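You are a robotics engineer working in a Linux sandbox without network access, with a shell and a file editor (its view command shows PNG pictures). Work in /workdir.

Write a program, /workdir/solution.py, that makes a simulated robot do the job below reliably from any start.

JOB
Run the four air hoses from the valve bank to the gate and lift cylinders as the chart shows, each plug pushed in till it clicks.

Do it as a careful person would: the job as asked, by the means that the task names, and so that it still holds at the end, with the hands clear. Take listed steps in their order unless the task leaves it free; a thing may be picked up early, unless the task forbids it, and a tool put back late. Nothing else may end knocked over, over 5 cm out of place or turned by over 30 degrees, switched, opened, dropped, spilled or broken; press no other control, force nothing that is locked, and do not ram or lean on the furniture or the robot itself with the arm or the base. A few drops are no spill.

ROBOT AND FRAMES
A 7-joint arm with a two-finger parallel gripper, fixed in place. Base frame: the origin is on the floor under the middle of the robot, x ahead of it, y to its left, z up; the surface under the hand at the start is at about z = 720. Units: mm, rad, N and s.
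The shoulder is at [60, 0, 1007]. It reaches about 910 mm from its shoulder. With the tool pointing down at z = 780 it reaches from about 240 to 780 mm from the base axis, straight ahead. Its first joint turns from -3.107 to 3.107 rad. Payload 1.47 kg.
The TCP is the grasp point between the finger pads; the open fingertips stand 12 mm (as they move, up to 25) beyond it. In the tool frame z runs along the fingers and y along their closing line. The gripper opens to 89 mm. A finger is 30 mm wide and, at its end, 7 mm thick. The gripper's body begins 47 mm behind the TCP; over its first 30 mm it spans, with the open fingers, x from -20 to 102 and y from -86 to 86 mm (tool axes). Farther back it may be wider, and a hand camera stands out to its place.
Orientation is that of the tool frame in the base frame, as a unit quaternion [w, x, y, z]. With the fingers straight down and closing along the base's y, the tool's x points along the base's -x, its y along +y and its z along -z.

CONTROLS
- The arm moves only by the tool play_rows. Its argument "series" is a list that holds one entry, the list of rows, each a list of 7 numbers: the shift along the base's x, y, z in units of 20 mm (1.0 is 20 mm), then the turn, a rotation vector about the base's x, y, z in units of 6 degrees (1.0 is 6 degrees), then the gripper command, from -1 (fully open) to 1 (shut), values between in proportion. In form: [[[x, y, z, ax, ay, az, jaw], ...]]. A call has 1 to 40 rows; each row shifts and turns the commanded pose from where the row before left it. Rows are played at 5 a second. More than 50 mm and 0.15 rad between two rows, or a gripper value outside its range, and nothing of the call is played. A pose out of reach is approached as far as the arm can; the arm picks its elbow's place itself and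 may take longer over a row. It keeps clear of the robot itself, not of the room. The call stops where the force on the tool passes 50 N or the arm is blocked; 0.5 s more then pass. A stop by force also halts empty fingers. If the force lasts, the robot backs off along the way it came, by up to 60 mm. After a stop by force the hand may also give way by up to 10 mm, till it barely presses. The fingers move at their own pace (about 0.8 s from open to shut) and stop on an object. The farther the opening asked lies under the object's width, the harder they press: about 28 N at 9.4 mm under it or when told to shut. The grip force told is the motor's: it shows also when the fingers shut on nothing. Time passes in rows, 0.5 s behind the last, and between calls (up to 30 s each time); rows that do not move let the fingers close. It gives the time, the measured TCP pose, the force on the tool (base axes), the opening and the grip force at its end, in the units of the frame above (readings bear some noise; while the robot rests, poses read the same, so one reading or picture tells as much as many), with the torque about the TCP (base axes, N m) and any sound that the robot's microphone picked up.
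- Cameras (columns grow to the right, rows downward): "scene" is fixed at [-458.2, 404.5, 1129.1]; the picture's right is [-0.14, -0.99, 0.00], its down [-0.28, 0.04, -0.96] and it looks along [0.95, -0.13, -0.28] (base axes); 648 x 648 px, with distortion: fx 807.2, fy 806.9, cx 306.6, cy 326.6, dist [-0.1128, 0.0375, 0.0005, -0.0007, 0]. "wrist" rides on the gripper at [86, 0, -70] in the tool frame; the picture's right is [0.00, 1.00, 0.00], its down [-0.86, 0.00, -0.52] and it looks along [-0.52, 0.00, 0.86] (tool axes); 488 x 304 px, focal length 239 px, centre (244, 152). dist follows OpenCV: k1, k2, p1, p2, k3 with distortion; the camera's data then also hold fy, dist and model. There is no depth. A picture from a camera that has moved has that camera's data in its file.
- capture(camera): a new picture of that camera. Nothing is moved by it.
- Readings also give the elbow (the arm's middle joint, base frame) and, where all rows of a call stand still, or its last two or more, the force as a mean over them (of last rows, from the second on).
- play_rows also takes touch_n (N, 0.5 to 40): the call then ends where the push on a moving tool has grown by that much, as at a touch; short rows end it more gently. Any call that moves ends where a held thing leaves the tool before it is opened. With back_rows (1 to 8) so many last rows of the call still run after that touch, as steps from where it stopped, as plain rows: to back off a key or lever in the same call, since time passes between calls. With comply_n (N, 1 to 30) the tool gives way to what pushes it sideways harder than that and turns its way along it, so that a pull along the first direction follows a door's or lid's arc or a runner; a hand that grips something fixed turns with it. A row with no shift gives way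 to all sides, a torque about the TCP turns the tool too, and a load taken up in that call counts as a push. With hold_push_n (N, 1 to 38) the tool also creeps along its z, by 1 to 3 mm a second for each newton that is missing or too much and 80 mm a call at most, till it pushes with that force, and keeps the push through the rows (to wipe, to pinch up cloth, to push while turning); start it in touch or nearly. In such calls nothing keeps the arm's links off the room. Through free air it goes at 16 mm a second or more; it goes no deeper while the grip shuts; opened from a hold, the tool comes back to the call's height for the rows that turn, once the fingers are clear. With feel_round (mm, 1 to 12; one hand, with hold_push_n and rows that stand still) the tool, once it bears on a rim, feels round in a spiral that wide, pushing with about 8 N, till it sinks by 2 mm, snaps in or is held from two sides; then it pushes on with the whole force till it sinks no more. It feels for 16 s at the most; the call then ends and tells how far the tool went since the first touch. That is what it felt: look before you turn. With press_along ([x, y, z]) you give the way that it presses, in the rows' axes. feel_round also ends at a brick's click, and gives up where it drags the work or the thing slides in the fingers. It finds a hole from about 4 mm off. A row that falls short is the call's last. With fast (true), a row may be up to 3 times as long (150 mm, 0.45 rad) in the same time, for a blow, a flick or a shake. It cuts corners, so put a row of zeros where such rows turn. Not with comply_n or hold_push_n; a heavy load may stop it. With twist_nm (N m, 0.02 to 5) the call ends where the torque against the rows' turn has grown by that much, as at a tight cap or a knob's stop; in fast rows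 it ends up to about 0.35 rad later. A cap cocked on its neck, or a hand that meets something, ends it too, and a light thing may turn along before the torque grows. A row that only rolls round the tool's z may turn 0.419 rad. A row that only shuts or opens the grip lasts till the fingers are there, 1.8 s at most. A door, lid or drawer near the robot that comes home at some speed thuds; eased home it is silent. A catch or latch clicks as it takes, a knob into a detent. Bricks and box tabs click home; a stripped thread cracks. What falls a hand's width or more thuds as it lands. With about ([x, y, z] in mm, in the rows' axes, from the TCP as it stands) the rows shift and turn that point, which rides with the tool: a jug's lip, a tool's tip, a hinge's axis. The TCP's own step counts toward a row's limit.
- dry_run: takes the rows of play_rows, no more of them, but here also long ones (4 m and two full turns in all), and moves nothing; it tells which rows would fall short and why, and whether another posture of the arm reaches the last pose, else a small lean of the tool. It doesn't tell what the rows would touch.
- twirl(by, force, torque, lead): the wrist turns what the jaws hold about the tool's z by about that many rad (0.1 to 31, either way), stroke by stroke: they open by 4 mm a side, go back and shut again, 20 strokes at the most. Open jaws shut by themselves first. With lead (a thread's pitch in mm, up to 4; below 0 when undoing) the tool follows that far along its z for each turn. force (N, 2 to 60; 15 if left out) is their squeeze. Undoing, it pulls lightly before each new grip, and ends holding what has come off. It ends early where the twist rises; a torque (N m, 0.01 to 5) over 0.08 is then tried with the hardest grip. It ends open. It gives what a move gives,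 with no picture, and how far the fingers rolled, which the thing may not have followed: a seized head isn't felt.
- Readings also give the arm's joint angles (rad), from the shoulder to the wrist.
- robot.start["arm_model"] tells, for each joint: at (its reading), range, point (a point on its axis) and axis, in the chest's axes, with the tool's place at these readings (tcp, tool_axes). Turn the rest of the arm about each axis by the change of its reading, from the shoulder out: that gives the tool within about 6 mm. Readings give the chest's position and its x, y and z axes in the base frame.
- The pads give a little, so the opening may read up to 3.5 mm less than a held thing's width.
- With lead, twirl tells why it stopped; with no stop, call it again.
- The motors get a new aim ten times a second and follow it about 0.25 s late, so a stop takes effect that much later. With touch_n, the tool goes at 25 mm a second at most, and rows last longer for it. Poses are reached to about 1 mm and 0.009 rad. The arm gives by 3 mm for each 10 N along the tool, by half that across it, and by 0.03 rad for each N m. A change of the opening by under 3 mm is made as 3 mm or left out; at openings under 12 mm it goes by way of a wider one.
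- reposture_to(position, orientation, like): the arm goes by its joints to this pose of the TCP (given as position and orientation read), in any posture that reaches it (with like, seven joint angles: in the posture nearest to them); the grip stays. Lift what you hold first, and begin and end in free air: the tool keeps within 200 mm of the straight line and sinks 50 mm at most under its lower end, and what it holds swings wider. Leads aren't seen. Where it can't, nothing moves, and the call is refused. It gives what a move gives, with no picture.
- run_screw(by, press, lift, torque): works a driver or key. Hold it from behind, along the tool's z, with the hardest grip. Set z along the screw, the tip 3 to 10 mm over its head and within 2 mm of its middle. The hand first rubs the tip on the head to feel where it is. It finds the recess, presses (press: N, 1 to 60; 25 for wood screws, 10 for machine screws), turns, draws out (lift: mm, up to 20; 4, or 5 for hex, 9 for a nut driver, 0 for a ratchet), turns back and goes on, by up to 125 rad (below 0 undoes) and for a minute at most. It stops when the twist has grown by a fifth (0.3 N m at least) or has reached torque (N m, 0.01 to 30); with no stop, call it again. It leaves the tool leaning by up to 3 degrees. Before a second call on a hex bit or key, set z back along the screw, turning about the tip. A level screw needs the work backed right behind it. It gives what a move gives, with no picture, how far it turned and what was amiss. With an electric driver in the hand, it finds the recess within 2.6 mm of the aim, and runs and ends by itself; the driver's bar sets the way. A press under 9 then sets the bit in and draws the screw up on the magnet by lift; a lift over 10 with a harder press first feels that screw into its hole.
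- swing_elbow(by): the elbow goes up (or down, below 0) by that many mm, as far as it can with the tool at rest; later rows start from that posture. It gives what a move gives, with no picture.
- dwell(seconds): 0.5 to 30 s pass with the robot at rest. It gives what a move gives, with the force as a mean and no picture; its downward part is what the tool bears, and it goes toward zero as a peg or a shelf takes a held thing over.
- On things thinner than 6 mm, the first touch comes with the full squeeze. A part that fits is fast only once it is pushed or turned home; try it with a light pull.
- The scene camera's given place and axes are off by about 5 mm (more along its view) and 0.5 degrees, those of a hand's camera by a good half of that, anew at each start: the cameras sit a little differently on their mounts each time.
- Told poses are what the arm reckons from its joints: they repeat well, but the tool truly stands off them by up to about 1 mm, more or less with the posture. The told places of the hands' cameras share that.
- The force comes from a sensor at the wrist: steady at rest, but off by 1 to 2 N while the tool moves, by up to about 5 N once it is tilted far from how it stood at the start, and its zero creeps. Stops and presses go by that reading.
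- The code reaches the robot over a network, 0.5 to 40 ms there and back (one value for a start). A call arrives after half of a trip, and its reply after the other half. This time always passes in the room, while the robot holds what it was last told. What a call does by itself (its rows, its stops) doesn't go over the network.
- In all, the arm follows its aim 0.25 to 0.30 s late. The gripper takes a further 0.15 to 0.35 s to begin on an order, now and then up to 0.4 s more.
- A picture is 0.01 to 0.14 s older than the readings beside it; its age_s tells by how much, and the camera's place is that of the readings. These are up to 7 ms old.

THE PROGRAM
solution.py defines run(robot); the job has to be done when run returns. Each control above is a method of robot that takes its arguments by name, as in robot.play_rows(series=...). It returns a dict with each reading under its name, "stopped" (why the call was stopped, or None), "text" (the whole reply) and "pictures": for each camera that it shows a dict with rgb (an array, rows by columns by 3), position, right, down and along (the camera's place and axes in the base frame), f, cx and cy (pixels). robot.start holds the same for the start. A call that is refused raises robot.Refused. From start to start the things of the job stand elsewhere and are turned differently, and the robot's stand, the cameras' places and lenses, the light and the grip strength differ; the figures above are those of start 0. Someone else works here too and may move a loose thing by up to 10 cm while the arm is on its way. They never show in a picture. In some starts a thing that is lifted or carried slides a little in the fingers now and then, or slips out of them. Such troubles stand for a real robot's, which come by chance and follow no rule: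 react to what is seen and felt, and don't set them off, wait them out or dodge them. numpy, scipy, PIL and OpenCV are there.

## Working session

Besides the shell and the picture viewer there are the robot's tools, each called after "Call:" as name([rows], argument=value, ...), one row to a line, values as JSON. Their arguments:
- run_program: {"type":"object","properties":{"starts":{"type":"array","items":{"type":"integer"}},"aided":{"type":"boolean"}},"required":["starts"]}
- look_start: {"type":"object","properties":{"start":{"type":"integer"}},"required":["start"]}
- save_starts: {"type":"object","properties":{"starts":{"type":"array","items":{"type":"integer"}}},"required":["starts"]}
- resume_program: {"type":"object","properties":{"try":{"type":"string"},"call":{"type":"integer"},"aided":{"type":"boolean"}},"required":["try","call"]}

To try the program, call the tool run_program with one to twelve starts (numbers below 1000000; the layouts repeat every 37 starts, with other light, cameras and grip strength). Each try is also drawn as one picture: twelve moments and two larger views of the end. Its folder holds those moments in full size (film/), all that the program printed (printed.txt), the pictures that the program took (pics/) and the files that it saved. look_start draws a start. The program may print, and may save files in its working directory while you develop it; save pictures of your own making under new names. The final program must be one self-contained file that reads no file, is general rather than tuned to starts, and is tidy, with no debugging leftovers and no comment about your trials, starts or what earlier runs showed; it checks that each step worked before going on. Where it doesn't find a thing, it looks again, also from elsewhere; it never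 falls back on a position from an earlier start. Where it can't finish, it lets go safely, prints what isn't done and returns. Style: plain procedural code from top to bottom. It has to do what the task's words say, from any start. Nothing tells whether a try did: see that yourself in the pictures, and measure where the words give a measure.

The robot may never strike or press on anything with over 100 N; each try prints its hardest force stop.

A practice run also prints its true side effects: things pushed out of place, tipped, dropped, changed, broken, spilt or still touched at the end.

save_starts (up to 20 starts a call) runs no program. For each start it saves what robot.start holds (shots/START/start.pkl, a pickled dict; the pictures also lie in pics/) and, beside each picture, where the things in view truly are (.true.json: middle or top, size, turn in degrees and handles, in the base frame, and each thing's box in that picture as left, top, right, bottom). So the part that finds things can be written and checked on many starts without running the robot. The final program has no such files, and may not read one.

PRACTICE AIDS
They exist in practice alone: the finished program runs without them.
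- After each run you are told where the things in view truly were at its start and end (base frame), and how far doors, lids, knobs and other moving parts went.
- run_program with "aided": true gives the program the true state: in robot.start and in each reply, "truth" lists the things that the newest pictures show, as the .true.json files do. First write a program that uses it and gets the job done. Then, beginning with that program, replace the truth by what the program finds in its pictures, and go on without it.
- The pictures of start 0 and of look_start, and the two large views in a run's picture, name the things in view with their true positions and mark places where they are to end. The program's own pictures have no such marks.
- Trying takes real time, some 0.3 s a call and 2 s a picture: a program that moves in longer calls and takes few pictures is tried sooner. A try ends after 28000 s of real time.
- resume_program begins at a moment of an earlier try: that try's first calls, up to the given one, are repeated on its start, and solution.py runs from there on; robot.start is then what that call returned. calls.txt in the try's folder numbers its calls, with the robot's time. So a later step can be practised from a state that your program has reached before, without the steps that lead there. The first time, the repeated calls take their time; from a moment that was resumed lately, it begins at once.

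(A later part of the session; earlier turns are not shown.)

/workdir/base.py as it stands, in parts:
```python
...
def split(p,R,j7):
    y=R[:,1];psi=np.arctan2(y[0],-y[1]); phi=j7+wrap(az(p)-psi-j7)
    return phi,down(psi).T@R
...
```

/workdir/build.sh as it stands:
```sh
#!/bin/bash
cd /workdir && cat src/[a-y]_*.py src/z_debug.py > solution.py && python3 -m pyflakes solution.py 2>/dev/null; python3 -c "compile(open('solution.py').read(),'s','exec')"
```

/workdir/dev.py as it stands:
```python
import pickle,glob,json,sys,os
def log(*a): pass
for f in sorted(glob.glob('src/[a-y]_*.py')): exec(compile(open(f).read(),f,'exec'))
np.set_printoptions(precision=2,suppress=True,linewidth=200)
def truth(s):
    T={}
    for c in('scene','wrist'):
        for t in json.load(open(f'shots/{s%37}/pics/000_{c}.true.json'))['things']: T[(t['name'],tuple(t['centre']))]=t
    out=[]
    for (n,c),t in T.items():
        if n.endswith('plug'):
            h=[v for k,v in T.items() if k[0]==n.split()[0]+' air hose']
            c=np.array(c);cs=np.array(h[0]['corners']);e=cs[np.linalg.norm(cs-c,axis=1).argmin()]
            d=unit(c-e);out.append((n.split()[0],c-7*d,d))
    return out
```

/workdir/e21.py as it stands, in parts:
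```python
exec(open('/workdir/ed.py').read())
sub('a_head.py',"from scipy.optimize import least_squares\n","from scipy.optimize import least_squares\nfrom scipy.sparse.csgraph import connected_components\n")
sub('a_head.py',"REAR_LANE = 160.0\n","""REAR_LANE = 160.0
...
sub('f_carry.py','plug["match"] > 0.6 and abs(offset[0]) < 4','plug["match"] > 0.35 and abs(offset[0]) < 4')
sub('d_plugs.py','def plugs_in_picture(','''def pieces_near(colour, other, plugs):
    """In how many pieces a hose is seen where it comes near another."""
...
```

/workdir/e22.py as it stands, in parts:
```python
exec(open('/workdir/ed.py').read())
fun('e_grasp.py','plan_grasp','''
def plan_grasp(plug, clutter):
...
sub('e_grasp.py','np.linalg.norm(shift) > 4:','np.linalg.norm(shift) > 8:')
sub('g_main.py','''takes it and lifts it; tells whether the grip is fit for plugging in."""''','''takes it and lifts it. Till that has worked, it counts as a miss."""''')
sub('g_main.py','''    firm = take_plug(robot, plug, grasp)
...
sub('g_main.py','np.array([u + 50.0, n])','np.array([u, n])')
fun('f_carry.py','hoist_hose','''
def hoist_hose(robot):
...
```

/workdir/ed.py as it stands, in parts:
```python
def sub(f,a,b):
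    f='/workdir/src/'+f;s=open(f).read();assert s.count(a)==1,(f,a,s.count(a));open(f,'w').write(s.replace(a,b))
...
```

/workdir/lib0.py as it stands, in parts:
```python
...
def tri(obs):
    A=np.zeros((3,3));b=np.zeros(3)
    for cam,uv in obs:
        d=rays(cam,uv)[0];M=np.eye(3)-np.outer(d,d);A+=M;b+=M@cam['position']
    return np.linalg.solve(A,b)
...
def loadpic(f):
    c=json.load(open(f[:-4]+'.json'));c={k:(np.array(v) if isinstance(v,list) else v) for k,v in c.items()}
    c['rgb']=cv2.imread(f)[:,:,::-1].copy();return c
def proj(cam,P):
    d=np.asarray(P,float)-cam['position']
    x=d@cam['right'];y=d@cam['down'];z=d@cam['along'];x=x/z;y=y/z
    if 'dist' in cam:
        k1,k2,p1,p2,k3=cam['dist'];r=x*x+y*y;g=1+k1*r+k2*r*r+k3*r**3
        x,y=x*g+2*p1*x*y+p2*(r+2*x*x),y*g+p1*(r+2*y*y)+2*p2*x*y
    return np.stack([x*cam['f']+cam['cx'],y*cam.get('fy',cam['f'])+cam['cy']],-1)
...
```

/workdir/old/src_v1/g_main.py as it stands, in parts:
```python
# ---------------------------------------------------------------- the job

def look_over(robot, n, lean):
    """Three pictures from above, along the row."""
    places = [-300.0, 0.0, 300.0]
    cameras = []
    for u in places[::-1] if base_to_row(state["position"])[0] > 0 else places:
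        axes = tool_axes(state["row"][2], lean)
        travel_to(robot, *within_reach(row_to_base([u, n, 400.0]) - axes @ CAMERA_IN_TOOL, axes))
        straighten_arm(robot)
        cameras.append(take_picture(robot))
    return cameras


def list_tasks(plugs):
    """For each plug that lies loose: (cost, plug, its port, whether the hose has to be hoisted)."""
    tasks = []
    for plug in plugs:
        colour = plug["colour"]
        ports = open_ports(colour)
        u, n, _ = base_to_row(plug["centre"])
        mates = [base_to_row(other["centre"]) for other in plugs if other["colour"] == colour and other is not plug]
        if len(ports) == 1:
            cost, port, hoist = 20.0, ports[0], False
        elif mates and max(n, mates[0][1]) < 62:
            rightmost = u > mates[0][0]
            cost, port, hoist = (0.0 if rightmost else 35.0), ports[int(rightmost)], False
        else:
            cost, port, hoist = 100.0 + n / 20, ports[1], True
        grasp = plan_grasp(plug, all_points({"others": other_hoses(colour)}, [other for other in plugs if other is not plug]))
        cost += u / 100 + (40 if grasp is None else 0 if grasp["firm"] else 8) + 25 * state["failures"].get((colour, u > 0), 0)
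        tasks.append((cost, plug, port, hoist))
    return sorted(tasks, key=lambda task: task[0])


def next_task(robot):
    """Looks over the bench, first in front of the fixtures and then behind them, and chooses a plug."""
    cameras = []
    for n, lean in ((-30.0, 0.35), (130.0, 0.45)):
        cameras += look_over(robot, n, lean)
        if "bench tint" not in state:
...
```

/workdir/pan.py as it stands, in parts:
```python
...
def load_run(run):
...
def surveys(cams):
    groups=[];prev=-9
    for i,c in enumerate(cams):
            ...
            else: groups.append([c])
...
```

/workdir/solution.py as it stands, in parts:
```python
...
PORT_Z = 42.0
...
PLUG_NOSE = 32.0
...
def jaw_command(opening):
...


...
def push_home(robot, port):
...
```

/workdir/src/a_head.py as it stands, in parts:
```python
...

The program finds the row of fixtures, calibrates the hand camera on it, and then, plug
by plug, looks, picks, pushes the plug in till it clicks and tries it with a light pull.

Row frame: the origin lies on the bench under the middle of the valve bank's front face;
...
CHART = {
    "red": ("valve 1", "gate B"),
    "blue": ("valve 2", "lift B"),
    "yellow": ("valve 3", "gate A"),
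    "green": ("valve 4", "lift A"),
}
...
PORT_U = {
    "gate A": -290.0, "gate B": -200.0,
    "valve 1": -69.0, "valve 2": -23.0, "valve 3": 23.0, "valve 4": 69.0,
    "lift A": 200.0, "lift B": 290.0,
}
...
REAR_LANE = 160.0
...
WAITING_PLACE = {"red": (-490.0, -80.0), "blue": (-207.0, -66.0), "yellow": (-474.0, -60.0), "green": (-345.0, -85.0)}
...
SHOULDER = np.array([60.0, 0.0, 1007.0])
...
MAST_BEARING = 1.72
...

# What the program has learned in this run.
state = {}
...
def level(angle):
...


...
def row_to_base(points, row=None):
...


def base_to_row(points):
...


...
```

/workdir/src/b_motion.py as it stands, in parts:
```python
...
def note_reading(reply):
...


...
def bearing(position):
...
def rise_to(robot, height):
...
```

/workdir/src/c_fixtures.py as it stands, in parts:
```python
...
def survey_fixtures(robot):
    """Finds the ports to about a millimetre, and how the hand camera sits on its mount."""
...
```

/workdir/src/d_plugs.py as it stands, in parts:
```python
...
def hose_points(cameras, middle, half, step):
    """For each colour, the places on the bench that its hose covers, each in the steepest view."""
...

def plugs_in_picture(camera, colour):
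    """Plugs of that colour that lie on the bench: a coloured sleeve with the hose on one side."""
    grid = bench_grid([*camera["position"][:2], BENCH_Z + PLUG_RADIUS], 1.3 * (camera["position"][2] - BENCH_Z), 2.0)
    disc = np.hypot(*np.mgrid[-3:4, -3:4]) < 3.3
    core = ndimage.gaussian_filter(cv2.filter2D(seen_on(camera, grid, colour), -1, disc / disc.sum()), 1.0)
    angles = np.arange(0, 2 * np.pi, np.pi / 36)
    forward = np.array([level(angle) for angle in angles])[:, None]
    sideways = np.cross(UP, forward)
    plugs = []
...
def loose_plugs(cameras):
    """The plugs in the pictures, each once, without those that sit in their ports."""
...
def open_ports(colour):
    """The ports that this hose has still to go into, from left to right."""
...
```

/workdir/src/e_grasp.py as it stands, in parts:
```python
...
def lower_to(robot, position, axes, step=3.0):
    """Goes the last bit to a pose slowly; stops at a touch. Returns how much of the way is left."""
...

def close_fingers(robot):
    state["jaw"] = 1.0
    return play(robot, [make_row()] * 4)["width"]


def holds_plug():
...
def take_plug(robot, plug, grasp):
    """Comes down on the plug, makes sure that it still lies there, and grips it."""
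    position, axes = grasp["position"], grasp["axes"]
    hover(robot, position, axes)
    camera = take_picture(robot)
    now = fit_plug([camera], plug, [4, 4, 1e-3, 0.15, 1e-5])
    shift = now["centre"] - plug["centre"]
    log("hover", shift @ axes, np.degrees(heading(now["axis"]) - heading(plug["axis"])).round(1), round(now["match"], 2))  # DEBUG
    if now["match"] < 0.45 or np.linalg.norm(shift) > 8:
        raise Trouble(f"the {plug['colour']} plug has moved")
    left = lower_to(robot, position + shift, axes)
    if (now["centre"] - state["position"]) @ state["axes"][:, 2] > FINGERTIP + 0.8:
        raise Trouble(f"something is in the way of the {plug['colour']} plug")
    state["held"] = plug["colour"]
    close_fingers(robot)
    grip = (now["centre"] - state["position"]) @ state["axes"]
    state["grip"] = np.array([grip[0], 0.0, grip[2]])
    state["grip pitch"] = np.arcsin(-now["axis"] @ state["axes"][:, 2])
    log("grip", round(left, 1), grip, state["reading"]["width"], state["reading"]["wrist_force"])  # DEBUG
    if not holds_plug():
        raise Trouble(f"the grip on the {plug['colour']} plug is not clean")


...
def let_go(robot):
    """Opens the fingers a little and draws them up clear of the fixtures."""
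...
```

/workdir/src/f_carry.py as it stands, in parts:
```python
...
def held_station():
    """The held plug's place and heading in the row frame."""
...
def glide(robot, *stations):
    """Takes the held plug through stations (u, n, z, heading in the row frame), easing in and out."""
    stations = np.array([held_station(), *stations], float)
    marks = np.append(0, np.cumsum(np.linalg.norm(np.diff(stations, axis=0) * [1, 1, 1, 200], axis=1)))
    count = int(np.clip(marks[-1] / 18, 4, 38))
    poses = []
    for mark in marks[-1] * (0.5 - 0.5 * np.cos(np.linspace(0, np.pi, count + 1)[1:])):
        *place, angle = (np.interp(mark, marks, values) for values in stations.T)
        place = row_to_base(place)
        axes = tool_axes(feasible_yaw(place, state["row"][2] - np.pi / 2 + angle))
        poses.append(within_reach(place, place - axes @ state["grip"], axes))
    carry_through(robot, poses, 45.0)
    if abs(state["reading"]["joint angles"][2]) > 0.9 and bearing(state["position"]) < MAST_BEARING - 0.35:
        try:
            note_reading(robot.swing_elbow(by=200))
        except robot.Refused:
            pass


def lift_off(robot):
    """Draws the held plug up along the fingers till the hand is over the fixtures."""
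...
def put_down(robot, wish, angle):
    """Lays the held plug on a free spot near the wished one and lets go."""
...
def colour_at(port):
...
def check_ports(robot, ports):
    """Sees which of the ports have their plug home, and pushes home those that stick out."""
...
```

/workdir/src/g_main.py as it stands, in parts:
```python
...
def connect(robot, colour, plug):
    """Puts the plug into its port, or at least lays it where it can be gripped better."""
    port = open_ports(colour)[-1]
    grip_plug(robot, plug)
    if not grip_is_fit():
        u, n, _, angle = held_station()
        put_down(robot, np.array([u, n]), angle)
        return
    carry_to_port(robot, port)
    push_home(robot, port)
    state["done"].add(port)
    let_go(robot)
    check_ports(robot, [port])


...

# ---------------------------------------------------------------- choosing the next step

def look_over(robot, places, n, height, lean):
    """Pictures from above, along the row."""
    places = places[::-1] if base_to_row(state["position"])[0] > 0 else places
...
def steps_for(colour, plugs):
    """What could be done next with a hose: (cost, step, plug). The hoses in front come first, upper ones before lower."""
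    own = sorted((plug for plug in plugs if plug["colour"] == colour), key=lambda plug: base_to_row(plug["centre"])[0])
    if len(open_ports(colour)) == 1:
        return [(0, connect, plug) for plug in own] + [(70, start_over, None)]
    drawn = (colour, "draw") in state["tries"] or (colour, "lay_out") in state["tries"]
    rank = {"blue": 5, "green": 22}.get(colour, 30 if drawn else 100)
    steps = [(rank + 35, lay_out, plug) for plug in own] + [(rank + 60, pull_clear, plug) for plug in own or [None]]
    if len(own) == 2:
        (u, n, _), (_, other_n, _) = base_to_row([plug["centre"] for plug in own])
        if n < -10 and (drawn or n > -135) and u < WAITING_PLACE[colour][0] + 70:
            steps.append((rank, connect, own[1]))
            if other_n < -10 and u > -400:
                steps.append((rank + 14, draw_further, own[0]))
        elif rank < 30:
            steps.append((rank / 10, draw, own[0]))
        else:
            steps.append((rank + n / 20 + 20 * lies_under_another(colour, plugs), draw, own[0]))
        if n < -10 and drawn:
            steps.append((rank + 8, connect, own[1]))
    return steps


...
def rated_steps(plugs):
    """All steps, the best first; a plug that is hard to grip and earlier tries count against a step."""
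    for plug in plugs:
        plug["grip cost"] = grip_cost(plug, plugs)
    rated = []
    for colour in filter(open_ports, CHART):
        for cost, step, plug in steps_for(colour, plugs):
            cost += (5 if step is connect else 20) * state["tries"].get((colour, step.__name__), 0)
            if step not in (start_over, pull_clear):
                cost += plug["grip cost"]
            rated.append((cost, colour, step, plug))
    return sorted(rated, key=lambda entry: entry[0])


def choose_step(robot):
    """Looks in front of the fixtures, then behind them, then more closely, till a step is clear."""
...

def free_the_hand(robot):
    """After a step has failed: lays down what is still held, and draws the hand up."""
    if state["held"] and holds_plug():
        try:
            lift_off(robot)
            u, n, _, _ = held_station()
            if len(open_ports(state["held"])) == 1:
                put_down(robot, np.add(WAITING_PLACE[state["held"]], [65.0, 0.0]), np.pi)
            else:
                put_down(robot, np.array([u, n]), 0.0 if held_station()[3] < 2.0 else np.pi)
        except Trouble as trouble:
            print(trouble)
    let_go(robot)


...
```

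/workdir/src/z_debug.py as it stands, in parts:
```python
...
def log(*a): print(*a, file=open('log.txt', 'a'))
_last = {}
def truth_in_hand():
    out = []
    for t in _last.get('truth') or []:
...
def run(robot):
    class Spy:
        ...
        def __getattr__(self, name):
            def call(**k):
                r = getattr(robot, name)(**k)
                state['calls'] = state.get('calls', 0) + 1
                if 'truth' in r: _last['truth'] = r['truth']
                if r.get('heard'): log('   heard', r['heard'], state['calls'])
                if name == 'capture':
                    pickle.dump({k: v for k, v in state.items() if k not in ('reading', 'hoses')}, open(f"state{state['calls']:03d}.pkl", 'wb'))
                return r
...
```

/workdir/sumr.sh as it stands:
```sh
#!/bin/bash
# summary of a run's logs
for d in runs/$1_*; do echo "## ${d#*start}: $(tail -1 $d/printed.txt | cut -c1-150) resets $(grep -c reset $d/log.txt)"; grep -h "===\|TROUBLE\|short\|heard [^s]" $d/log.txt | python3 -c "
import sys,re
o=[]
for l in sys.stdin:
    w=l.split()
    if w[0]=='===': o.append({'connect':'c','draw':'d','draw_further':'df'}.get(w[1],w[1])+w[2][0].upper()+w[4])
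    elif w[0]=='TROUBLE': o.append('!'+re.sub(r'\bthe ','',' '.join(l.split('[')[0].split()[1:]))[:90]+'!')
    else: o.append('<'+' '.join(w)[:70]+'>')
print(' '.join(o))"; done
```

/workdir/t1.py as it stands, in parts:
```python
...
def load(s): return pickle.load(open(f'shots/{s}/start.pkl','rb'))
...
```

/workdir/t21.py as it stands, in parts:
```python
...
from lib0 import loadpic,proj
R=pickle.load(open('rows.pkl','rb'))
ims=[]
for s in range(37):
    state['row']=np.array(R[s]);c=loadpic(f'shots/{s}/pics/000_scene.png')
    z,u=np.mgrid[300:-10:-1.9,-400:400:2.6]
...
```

View /workdir/v/a.jpg

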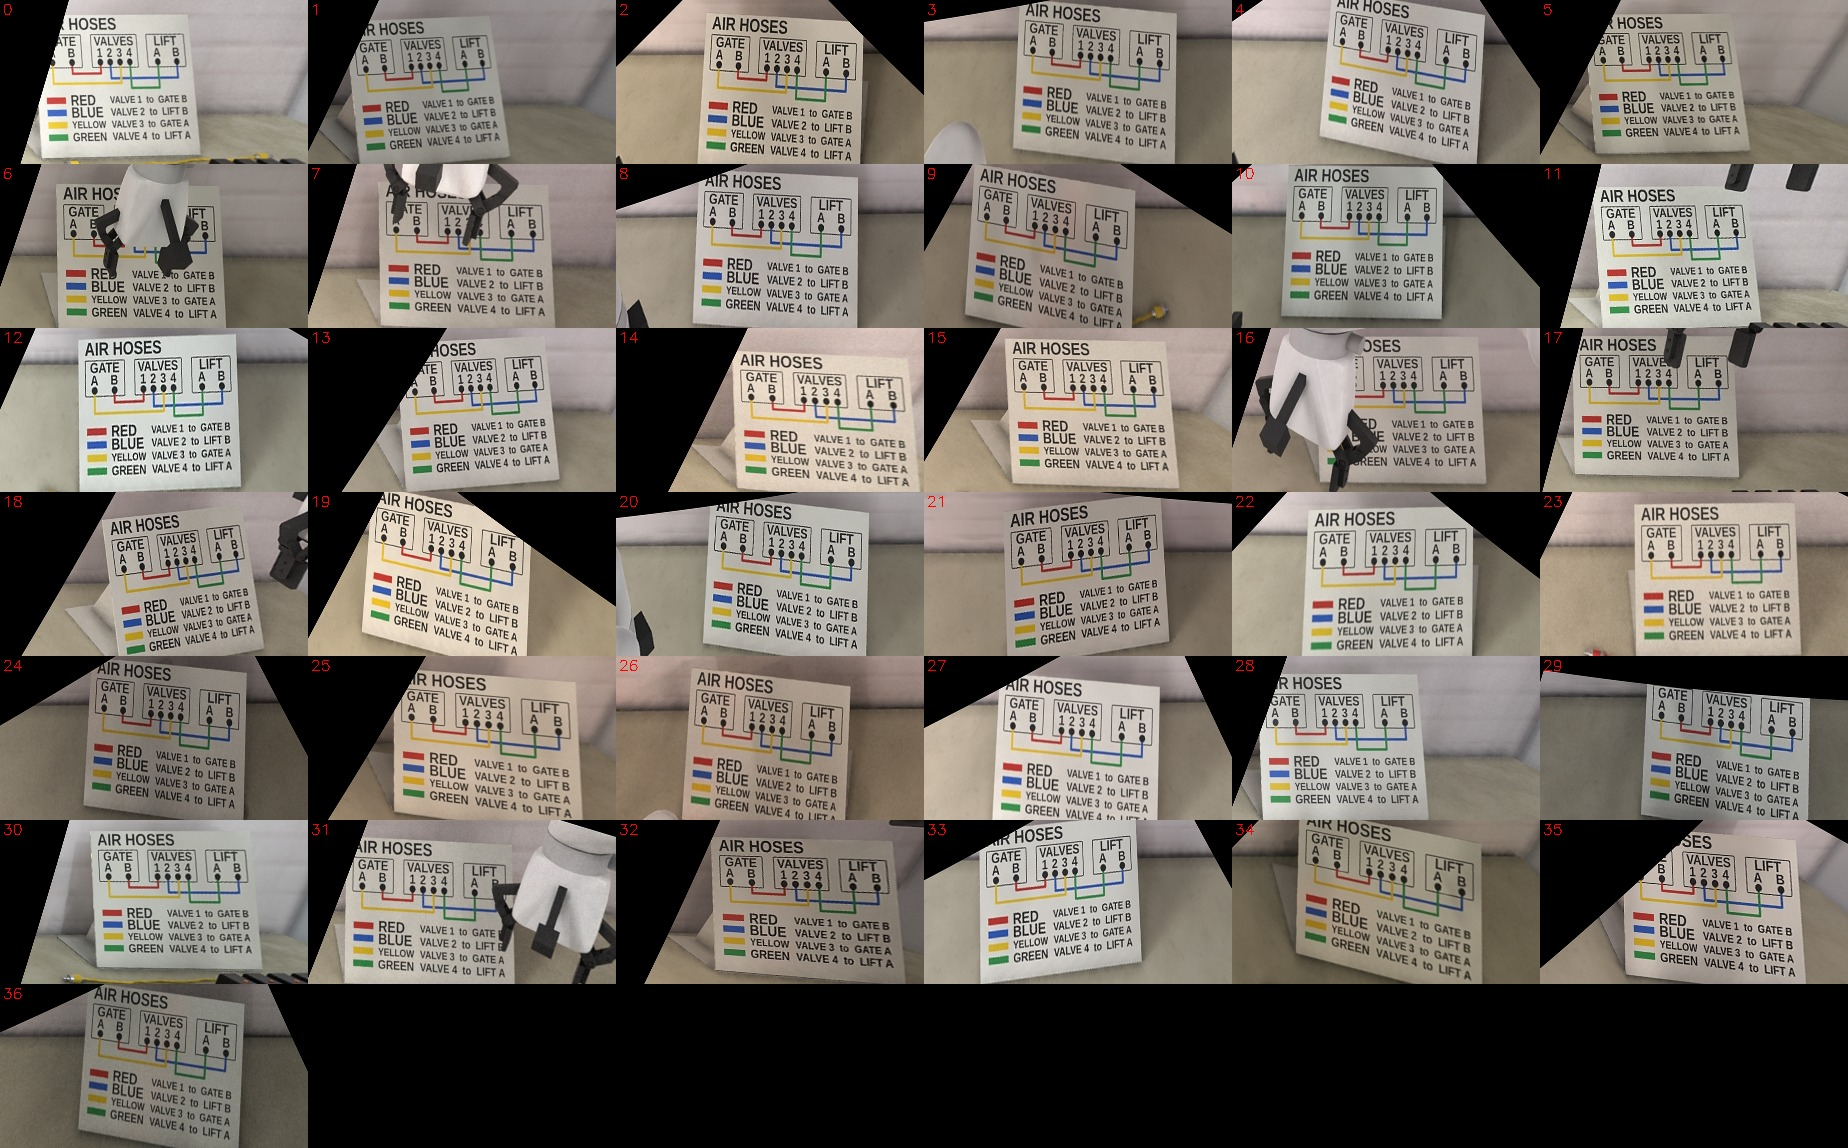

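```bash
cd /workdir && cat > chartmove.py <<'E'
# chartmove.py NNN : how far the chart moved between the first and the later film frames
import sys,glob,cv2,numpy as np,pickle,json
exec(open('dev.py').read())
from lib0 import loadpic,proj
sift=cv2.SIFT_create(contrastThreshold=0.02)
for d in sorted(g for a in sys.argv[1:] for g in glob.glob(f'runs/{a}_*')):
    s=int(d.split('start')[1]);state['row']=np.array(pickle.load(open('rows.pkl','rb'))[s%37])
    c=loadpic(d+'/pics/000_scene.png');a=cv2.cvtColor(c['rgb'],cv2.COLOR_RGB2GRAY)
    P=row_to_base([[u,255+.45*z,z] for u in(-330,230) for z in(10,250)]);m=np.zeros(a.shape,'u1');cv2.fillConvexPoly(m,cv2.convexHull(proj(c,P).astype('i4')),255)
    mm=np.linalg.norm(P.mean(0)-c['position'])/c['f']
    f=sorted(glob.glob(d+'/film/*.png'))[-1];b=cv2.imread(f,0);
    cols=np.where(b.max(0)>0)[0];b=b[:,cols[0]:cols[-1]+1];b=cv2.resize(b,a.shape[::-1],interpolation=cv2.INTER_CUBIC)
    ka,da=sift.detectAndCompute(a,m);kb,db=sift.detectAndCompute(b,None)
    M=[x for x,y in cv2.BFMatcher().knnMatch(da,db,k=2) if x.distance<.7*y.distance]
    D=np.array([np.subtract(kb[x.trainIdx].pt,ka[x.queryIdx].pt) for x in M]);L=np.linalg.norm(D,axis=1)*mm
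    print(d[5:],len(M),'shift mm: median %.1f  80%% %.1f'%(np.median(L),np.percentile(L,80)))
E
python3 chartmove.py 028 020 021
```

```text
020_start0 401 shift mm: median 0.3  80% 0.8
020_start10 309 shift mm: median 0.2  80% 0.6
020_start17 292 shift mm: median 0.3  80% 0.8
020_start20 286 shift mm: median 0.3  80% 0.7
020_start23 307 shift mm: median 0.4  80% 1.1
020_start25 326 shift mm: median 0.3  80% 0.7
020_start29 246 shift mm: median 0.3  80% 0.7
020_start3 318 shift mm: median 0.3  80% 0.7
020_start34 264 shift mm: median 0.3  80% 0.9
020_start7 235 shift mm: median 0.3  80% 1.2
020_start8 298 shift mm: median 0.3  80% 0.8
020_start9 10 shift mm: median 561.2  80% 762.5
021_start38 344 shift mm: median 0.3  80% 0.7
021_start41 292 shift mm: median 0.3  80% 0.8
021_start43 381 shift mm: median 0.3  80% 0.6
021_start49 340 shift mm: median 0.3  80% 0.6
021_start52 343 shift mm: median 0.2  80% 0.7
021_start65 339 shift mm: median 11.9  80% 16.9
028_start101 293 shift mm: median 0.3  80% 0.7
028_start104 183 shift mm: median 0.3  80% 0.7
028_start105 432 shift mm: median 0.3  80% 0.8
028_start106 270 shift mm: median 0.3  80% 0.7
028_start107 328 shift mm: median 0.3  80% 0.7
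028_start109 343 shift mm: median 0.3  80% 0.8
028_start85 291 shift mm: median 0.3  80% 0.6
028_start90 240 shift mm: median 0.4  80% 0.7
028_start92 267 shift mm: median 0.3  80% 0.7
028_start95 304 shift mm: median 0.3  80% 0.7
028_start96 343 shift mm: median 0.3  80% 0.7
028_start98 282 shift mm: median 0.3  80% 0.7
```

```bash
cd /workdir && cp -r src old/src_v3 && cat ed.py && cat > e30.py <<'E'
exec(open('/workdir/ed.py').read())
sub('a_head.py', '''The program finds the row of fixtures, calibrates the hand camera on it, and then, plug
by plug, looks, picks, pushes the plug in till it clicks and tries it with a light pull.
''', '''The program finds the row of fixtures and calibrates the hand camera on it. Then, plug by
plug, it looks, picks, pushes the plug in till it clicks and measures that it sits home.
''')
sub('d_plugs.py', '''def plugs_in_picture(camera, colour):''', '''def runs_through_chart(colour, ends):
    """Whether the hose goes out of sight between its two plugs, far behind the row where the chart stands."""
    left, right = sorted(base_to_row(ends), key=lambda end: end[0])
    points = base_to_row(state["hoses"][colour])
    points = np.vstack([left, right, points[(points[:, 0] > left[0]) & (points[:, 0] < right[0])]])
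    u, n, _ = points[np.argsort(points[:, 0])].T
    return bool(np.any((np.diff(u) > 70) & (np.minimum(n[:-1], n[1:]) > REAR_LANE + 30)))


def plugs_in_picture(camera, colour):''')
sub('f_carry.py', '''        place = row_to_base(place)
        axes =''', '''        place = row_to_base(place)
        berth = np.interp(bearing(place) - MAST_BEARING, [0.1, 0.3], [360.0, 420.0], left=0.0)
        place += level(bearing(place)) * max(0.0, berth - np.hypot(*(place - SHOULDER)[:2]))
        axes =''')
sub('e_grasp.py', '''    left = lower_to(robot, position + shift, axes)
''', '''    lower_to(robot, position + shift, axes)
''')
sub('e_grasp.py', '''log("grip", round(left, 1), grip,''', '''log("grip", grip,''')
sub('g_main.py', '''

# ---------------------------------------------------------------- choosing the next step
''', '''

def leave_alone(robot, colour, plug):
    """Gives up a hose that could only be had by dragging the chart away with it."""
    print(f"The {colour} hose is caught in the chart's stand.")
    state["caught"].add(colour)


# ---------------------------------------------------------------- choosing the next step

def hoses_left():
    return [colour for colour in CHART if open_ports(colour) and colour not in state["caught"]]

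''')
sub('g_main.py', '''    drawn = (colour, "draw")''', '''    if len(own) == 2 and runs_through_chart(colour, [plug["centre"] for plug in own]):
        return [(1000, leave_alone, None)]
    drawn = (colour, "draw")''')
sub('g_main.py', '''for colour in filter(open_ports, CHART):''', '''for colour in hoses_left():''')
sub('g_main.py', '''            if step not in (start_over, pull_clear):''', '''            if plug and step is not pull_clear:''')
s=open('src/g_main.py').read()
s=s[:s.index('def free_the_hand')]+'''# ---------------------------------------------------------------- the job

def free_the_hand(robot):
    """After a step has failed: lays down what is still held, if need be in mid-row, and draws the hand up."""
    for in_mid_row in (False, True):
        if not state["held"] or state["reading"]["width"] < 2.5:
            break
        try:
            lift_off(robot)
            u, n, _, angle = held_station()
            if in_mid_row:
                put_down(robot, np.array([-100.0, n]), angle)
            elif len(open_ports(state["held"])) == 1:
                put_down(robot, np.add(WAITING_PLACE[state["held"]], [65.0, 0.0]), np.pi)
            else:
                put_down(robot, np.array([u, n]), 0.0 if angle < 2.0 else np.pi)
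        except Trouble as trouble:
            print(f"Laying down: {trouble}.")
    let_go(robot)


def connect_hoses(robot):
    """Takes the best step again and again, till a last look at the ports finds every plug home."""
    ports = list(PORT_U)
    for _ in range(MOST_STEPS):
        try:
            if not hoses_left():
                for first in range(0, len(ports), 2):
                    check_ports(robot, ports[first:first + 2])
                if not hoses_left():
                    return
            colour, step, plug = choose_step(robot)
            key = colour, step.__name__
            state["tries"][key] = state["tries"].get(key, 0) + 1
            log("===", step.__name__, colour, state["reading"]["time"], state["calls"])  # DEBUG
            step(robot, colour, plug)
        except (Trouble, robot.Refused) as trouble:
            log("TROUBLE", trouble, state["reading"]["time"], state["calls"], state["reading"]["stopped"], base_to_row(state["position"]), np.round(state["reading"]["joint angles"], 2))  # DEBUG
            print(f"Looking again: {trouble}.")
            free_the_hand(robot)


def run(robot):
    state.clear()
    state.update(jaw=-1.0, mount=np.zeros(6), done=set(), caught=set(), tries={}, misses=[], held=None)
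    note_reading(robot.start)
    try:
        survey_fixtures(robot)
        connect_hoses(robot)
    except (Trouble, robot.Refused) as trouble:
        print(f"Stopped: {trouble}.")
        let_go(robot)
    rise_to(robot, 250.0)
    missing = [f"{colour_at(port)} hose into {port}" for port in PORT_U if port not in state["done"]]
    print("Not done: " + ", ".join(missing) + "." if missing else "All eight plugs are home.")
'''
open('src/g_main.py','w').write(s)
sub('a_head.py', '''# What the program has learned in this run.''', '''MOST_STEPS = 40

# What the program has learned in this run.''')
E
python3 e30.py && ./build.sh
cat > t22.py <<'E'
exec(open('pan.py').read().split("if __name__")[0])
from multiprocessing import Pool
def one(run):
    cams=load_run(run);out=[]
    for g in surveys(cams):
        if len(g)<6: continue
        state['done']=g[-1]['st']['done']
        state['hoses']=hose_points(g,row_to_base([0,0,0]),700.,2.)
        plugs=loose_plugs(g)
        for c in CHART:
            own=[p['centre'] for p in plugs if p['colour']==c]
            if len(own)==2:
                left,right=sorted(base_to_row(own),key=lambda e:e[0]);P=base_to_row(state['hoses'][c]);P=np.vstack([left,right,P[(P[:,0]>left[0])&(P[:,0]<right[0])]]);u,n,_=P[np.argsort(P[:,0])].T
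                gap=(np.diff(u)*(np.minimum(n[:-1],n[1:])>150)).max()
                if gap>12 or runs_through_chart(c,own): out.append((g[0]['name'],c,round(gap),runs_through_chart(c,own)))
    return run,out
with Pool(4) as p:
    for r in p.imap(one,sorted(g for a in sys.argv[1:] for g in glob.glob(f'runs/{a}_*'))): print(*r)
E
time python3 t22.py 020 021 028
```

```text
def sub(f,a,b):
    f='/workdir/src/'+f;s=open(f).read();assert s.count(a)==1,(f,a,s.count(a));open(f,'w').write(s.replace(a,b))
def fun(f,name,new):
    """replace top-level function (up to next top-level def/comment) by new text"""
    import re
    f='/workdir/src/'+f;s=open(f).read();i=s.index(f'def {name}(');m=re.search(r'\n\n\n(?=def |# -|$)|\n\n$',s[i:])
    j=i+m.end() if m else len(s)
    open(f,'w').write(s[:i]+(new.strip('\n')+'\n\n\n' if new else '')+s[j:])
runs/020_start0 [('143', 'yellow', 13, False), ('172', 'yellow', 13, False), ('238', 'yellow', 13, False), ('291', 'yellow', 13, False), ('321', 'yellow', 13, False), ('356', 'yellow', 13, False), ('392', 'yellow', 13, False), ('418', 'yellow', 13, False), ('548', 'yellow', 13, False)]
runs/020_start10 [('144', 'yellow', 14, False), ('194', 'yellow', 14, False), ('226', 'yellow', 14, False), ('329', 'yellow', 14, False), ('436', 'yellow', 14, False)]
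runs/020_start17 []
runs/020_start20 []
runs/020_start23 [('253', 'red', 14, False)]
runs/020_start25 []
runs/020_start29 [('108', 'yellow', 14, False), ('218', 'yellow', 14, False), ('253', 'yellow', 12, False), ('296', 'yellow', 14, False), ('330', 'yellow', 12, False), ('349', 'yellow', 14, False), ('366', 'yellow', 14, False), ('400', 'yellow', 14, False), ('445', 'yellow', 14, False), ('482', 'yellow', 12, False)]
runs/020_start3 [('169', 'yellow', 13, False)]
runs/020_start34 [('168', 'yellow', 14, False), ('192', 'yellow', 14, False), ('336', 'yellow', 14, False), ('368', 'yellow', 14, False), ('419', 'yellow', 14, False), ('436', 'yellow', 14, False), ('534', 'yellow', 14, False), ('592', 'yellow', 14, False), ('629', 'yellow', 14, False)]
runs/020_start7 [('169', 'yellow', 13, False), ('201', 'yellow', 13, False), ('273', 'yellow', 13, False)]
runs/020_start8 []
runs/020_start9 [('161', 'yellow', 174, True), ('195', 'yellow', 175, True), ('271', 'yellow', 173, True), ('340', 'yellow', 120, False), ('357', 'yellow', 127, False), ('446', 'yellow', 118, False)]
runs/021_start38 [('165', 'yellow', 13, False), ('195', 'yellow', 14, False), ('265', 'yellow', 13, False)]
runs/021_start41 []
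runs/021_start43 []
runs/021_start49 [('420', 'yellow', 13, False), ('451', 'yellow', 13, False), ('521', 'yellow', 13, False)]
runs/021_start52 [('161', 'yellow', 13, False), ('193', 'yellow', 13, False), ('259', 'yellow', 13, False)]
runs/021_start65 [('303', 'yellow', 14, False)]
runs/028_start101 [('195', 'yellow', 13, False), ('230', 'yellow', 13, False), ('296', 'yellow', 13, False)]
runs/028_start104 [('159', 'yellow', 13, False), ('191', 'yellow', 13, False), ('302', 'yellow', 13, False)]
runs/028_start105 []
runs/028_start106 []
runs/028_start107 [('185', 'yellow', 13, False), ('216', 'yellow', 13, False), ('296', 'yellow', 13, False)]
runs/028_start109 [('245', 'yellow', 14, False)]
runs/028_start85 []
runs/028_start90 [('202', 'red', 17, False)]
runs/028_start92 []
runs/028_start95 [('201', 'yellow', 13, False)]
runs/028_start96 []
runs/028_start98 []
real	3m16.467s
user	6m22.919s
sys	0m3.074s
```

```bash
cd /workdir && cat > e31.py <<'E'
exec(open('/workdir/ed.py').read())
sub('g_main.py', '''    push_home(robot, port)
    state["done"].add(port)
    let_go(robot)
    check_ports(robot, [port])
''', '''    state["unchecked"].append(port)
    push_home(robot, port)
    let_go(robot)
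''')
sub('g_main.py', '''def free_the_hand(robot):
    """After a step has failed: lays down what is still held, if need be in mid-row, and draws the hand up."""
    for in_mid_row in (False, True):
        if not state["held"] or state["reading"]["width"] < 2.5:
            break
''', '''def carries_something():
    """Whether the fingers hold something that rests neither on the bench nor in a port."""
    if not state["held"] or state["reading"]["width"] < 2.5:
        return False
    _, n, z, _ = held_station()
    return z > 22 and not (-PLUG_NOSE < n < 0 and abs(z - PORT_Z) < 12)


def free_the_hand(robot):
    """After a step has failed: lays down what is still carried, if need be in mid-row, and draws the hand up."""
    for in_mid_row in (False, True):
        if not carries_something():
            break
''')
sub('g_main.py', '''        try:
            if not hoses_left():
''', '''        try:
            if state["unchecked"]:
                check_ports(robot, [state["unchecked"].pop()])
            if not hoses_left():
''')
sub('g_main.py', '''state.update(jaw=-1.0, mount=np.zeros(6), done=set(), caught=set(), tries={}, misses=[], held=None)''',
 '''state.update(jaw=-1.0, mount=np.zeros(6), held=None, done=set(), unchecked=[], caught=set(), tries={}, misses=[])''')
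sub('e_grasp.py', '''    state["held"] = plug["colour"]
    close_fingers(robot)
    grip = (now["centre"] - state["position"]) @ state["axes"]
    state["grip"] = np.array([grip[0], 0.0, grip[2]])
''', '''    close_fingers(robot)
    grip = (now["centre"] - state["position"]) @ state["axes"]
    state["held"] = plug["colour"]
    state["grip"] = np.array([grip[0], 0.0, grip[2]])
''')
sub('z_debug.py', '''                r = getattr(robot, name)(**k)
''', '''                if STRESS and name == 'play_rows' and state.get('held') and len(k) == 1 and len(k['series'][0]) >= 10 and state['jaw'] == 1:
                    if _rng.random() < 0.16 and _last.get('drops', 0) < 3:
                        _last['drops'] = _last.get('drops', 0) + 1
                        i = _rng.integers(0, len(k['series'][0]) - 6)
                        k['series'] = [[[*row[:6], jaw_command(26) if i <= j < i + 3 else row[6]] for j, row in enumerate(k['series'][0])]]
                        log('   heard DROP', i, len(k['series'][0]), state['calls'])
                    elif _rng.random() < 0.2:
                        e = _rng.uniform(-1, 1, 3) * [6, 0, 3]; state['grip'] = state['grip'] + e
                        log('   heard SLIDE', e, state['calls'])
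                r = getattr(robot, name)(**k)
                if r.get('stopped') and 'as much as was asked' not in r['stopped'] and 'feel_round' not in k: log('   stop', r['stopped'][:90], state.get('calls', 0) + 1)
''')
sub('z_debug.py', '''_last = {}
''', '''_last = {}
STRESS = False
''')
sub('z_debug.py', '''def run(robot):
''', '''def run(robot):
    _rng = np.random.default_rng(int(robot.start['pictures']['scene']['rgb'].sum()))
''')
E
python3 e31.py && ./build.sh && sed -i 's/^STRESS = False/STRESS = True/' solution.py && sed -i 's/"===\\|TROUBLE\\|short\\|heard \[^s\]"/"===\\|TROUBLE\\|short\\|heard [^s]\\|   stop"/' sumr.sh
```

```text
(no output)
```

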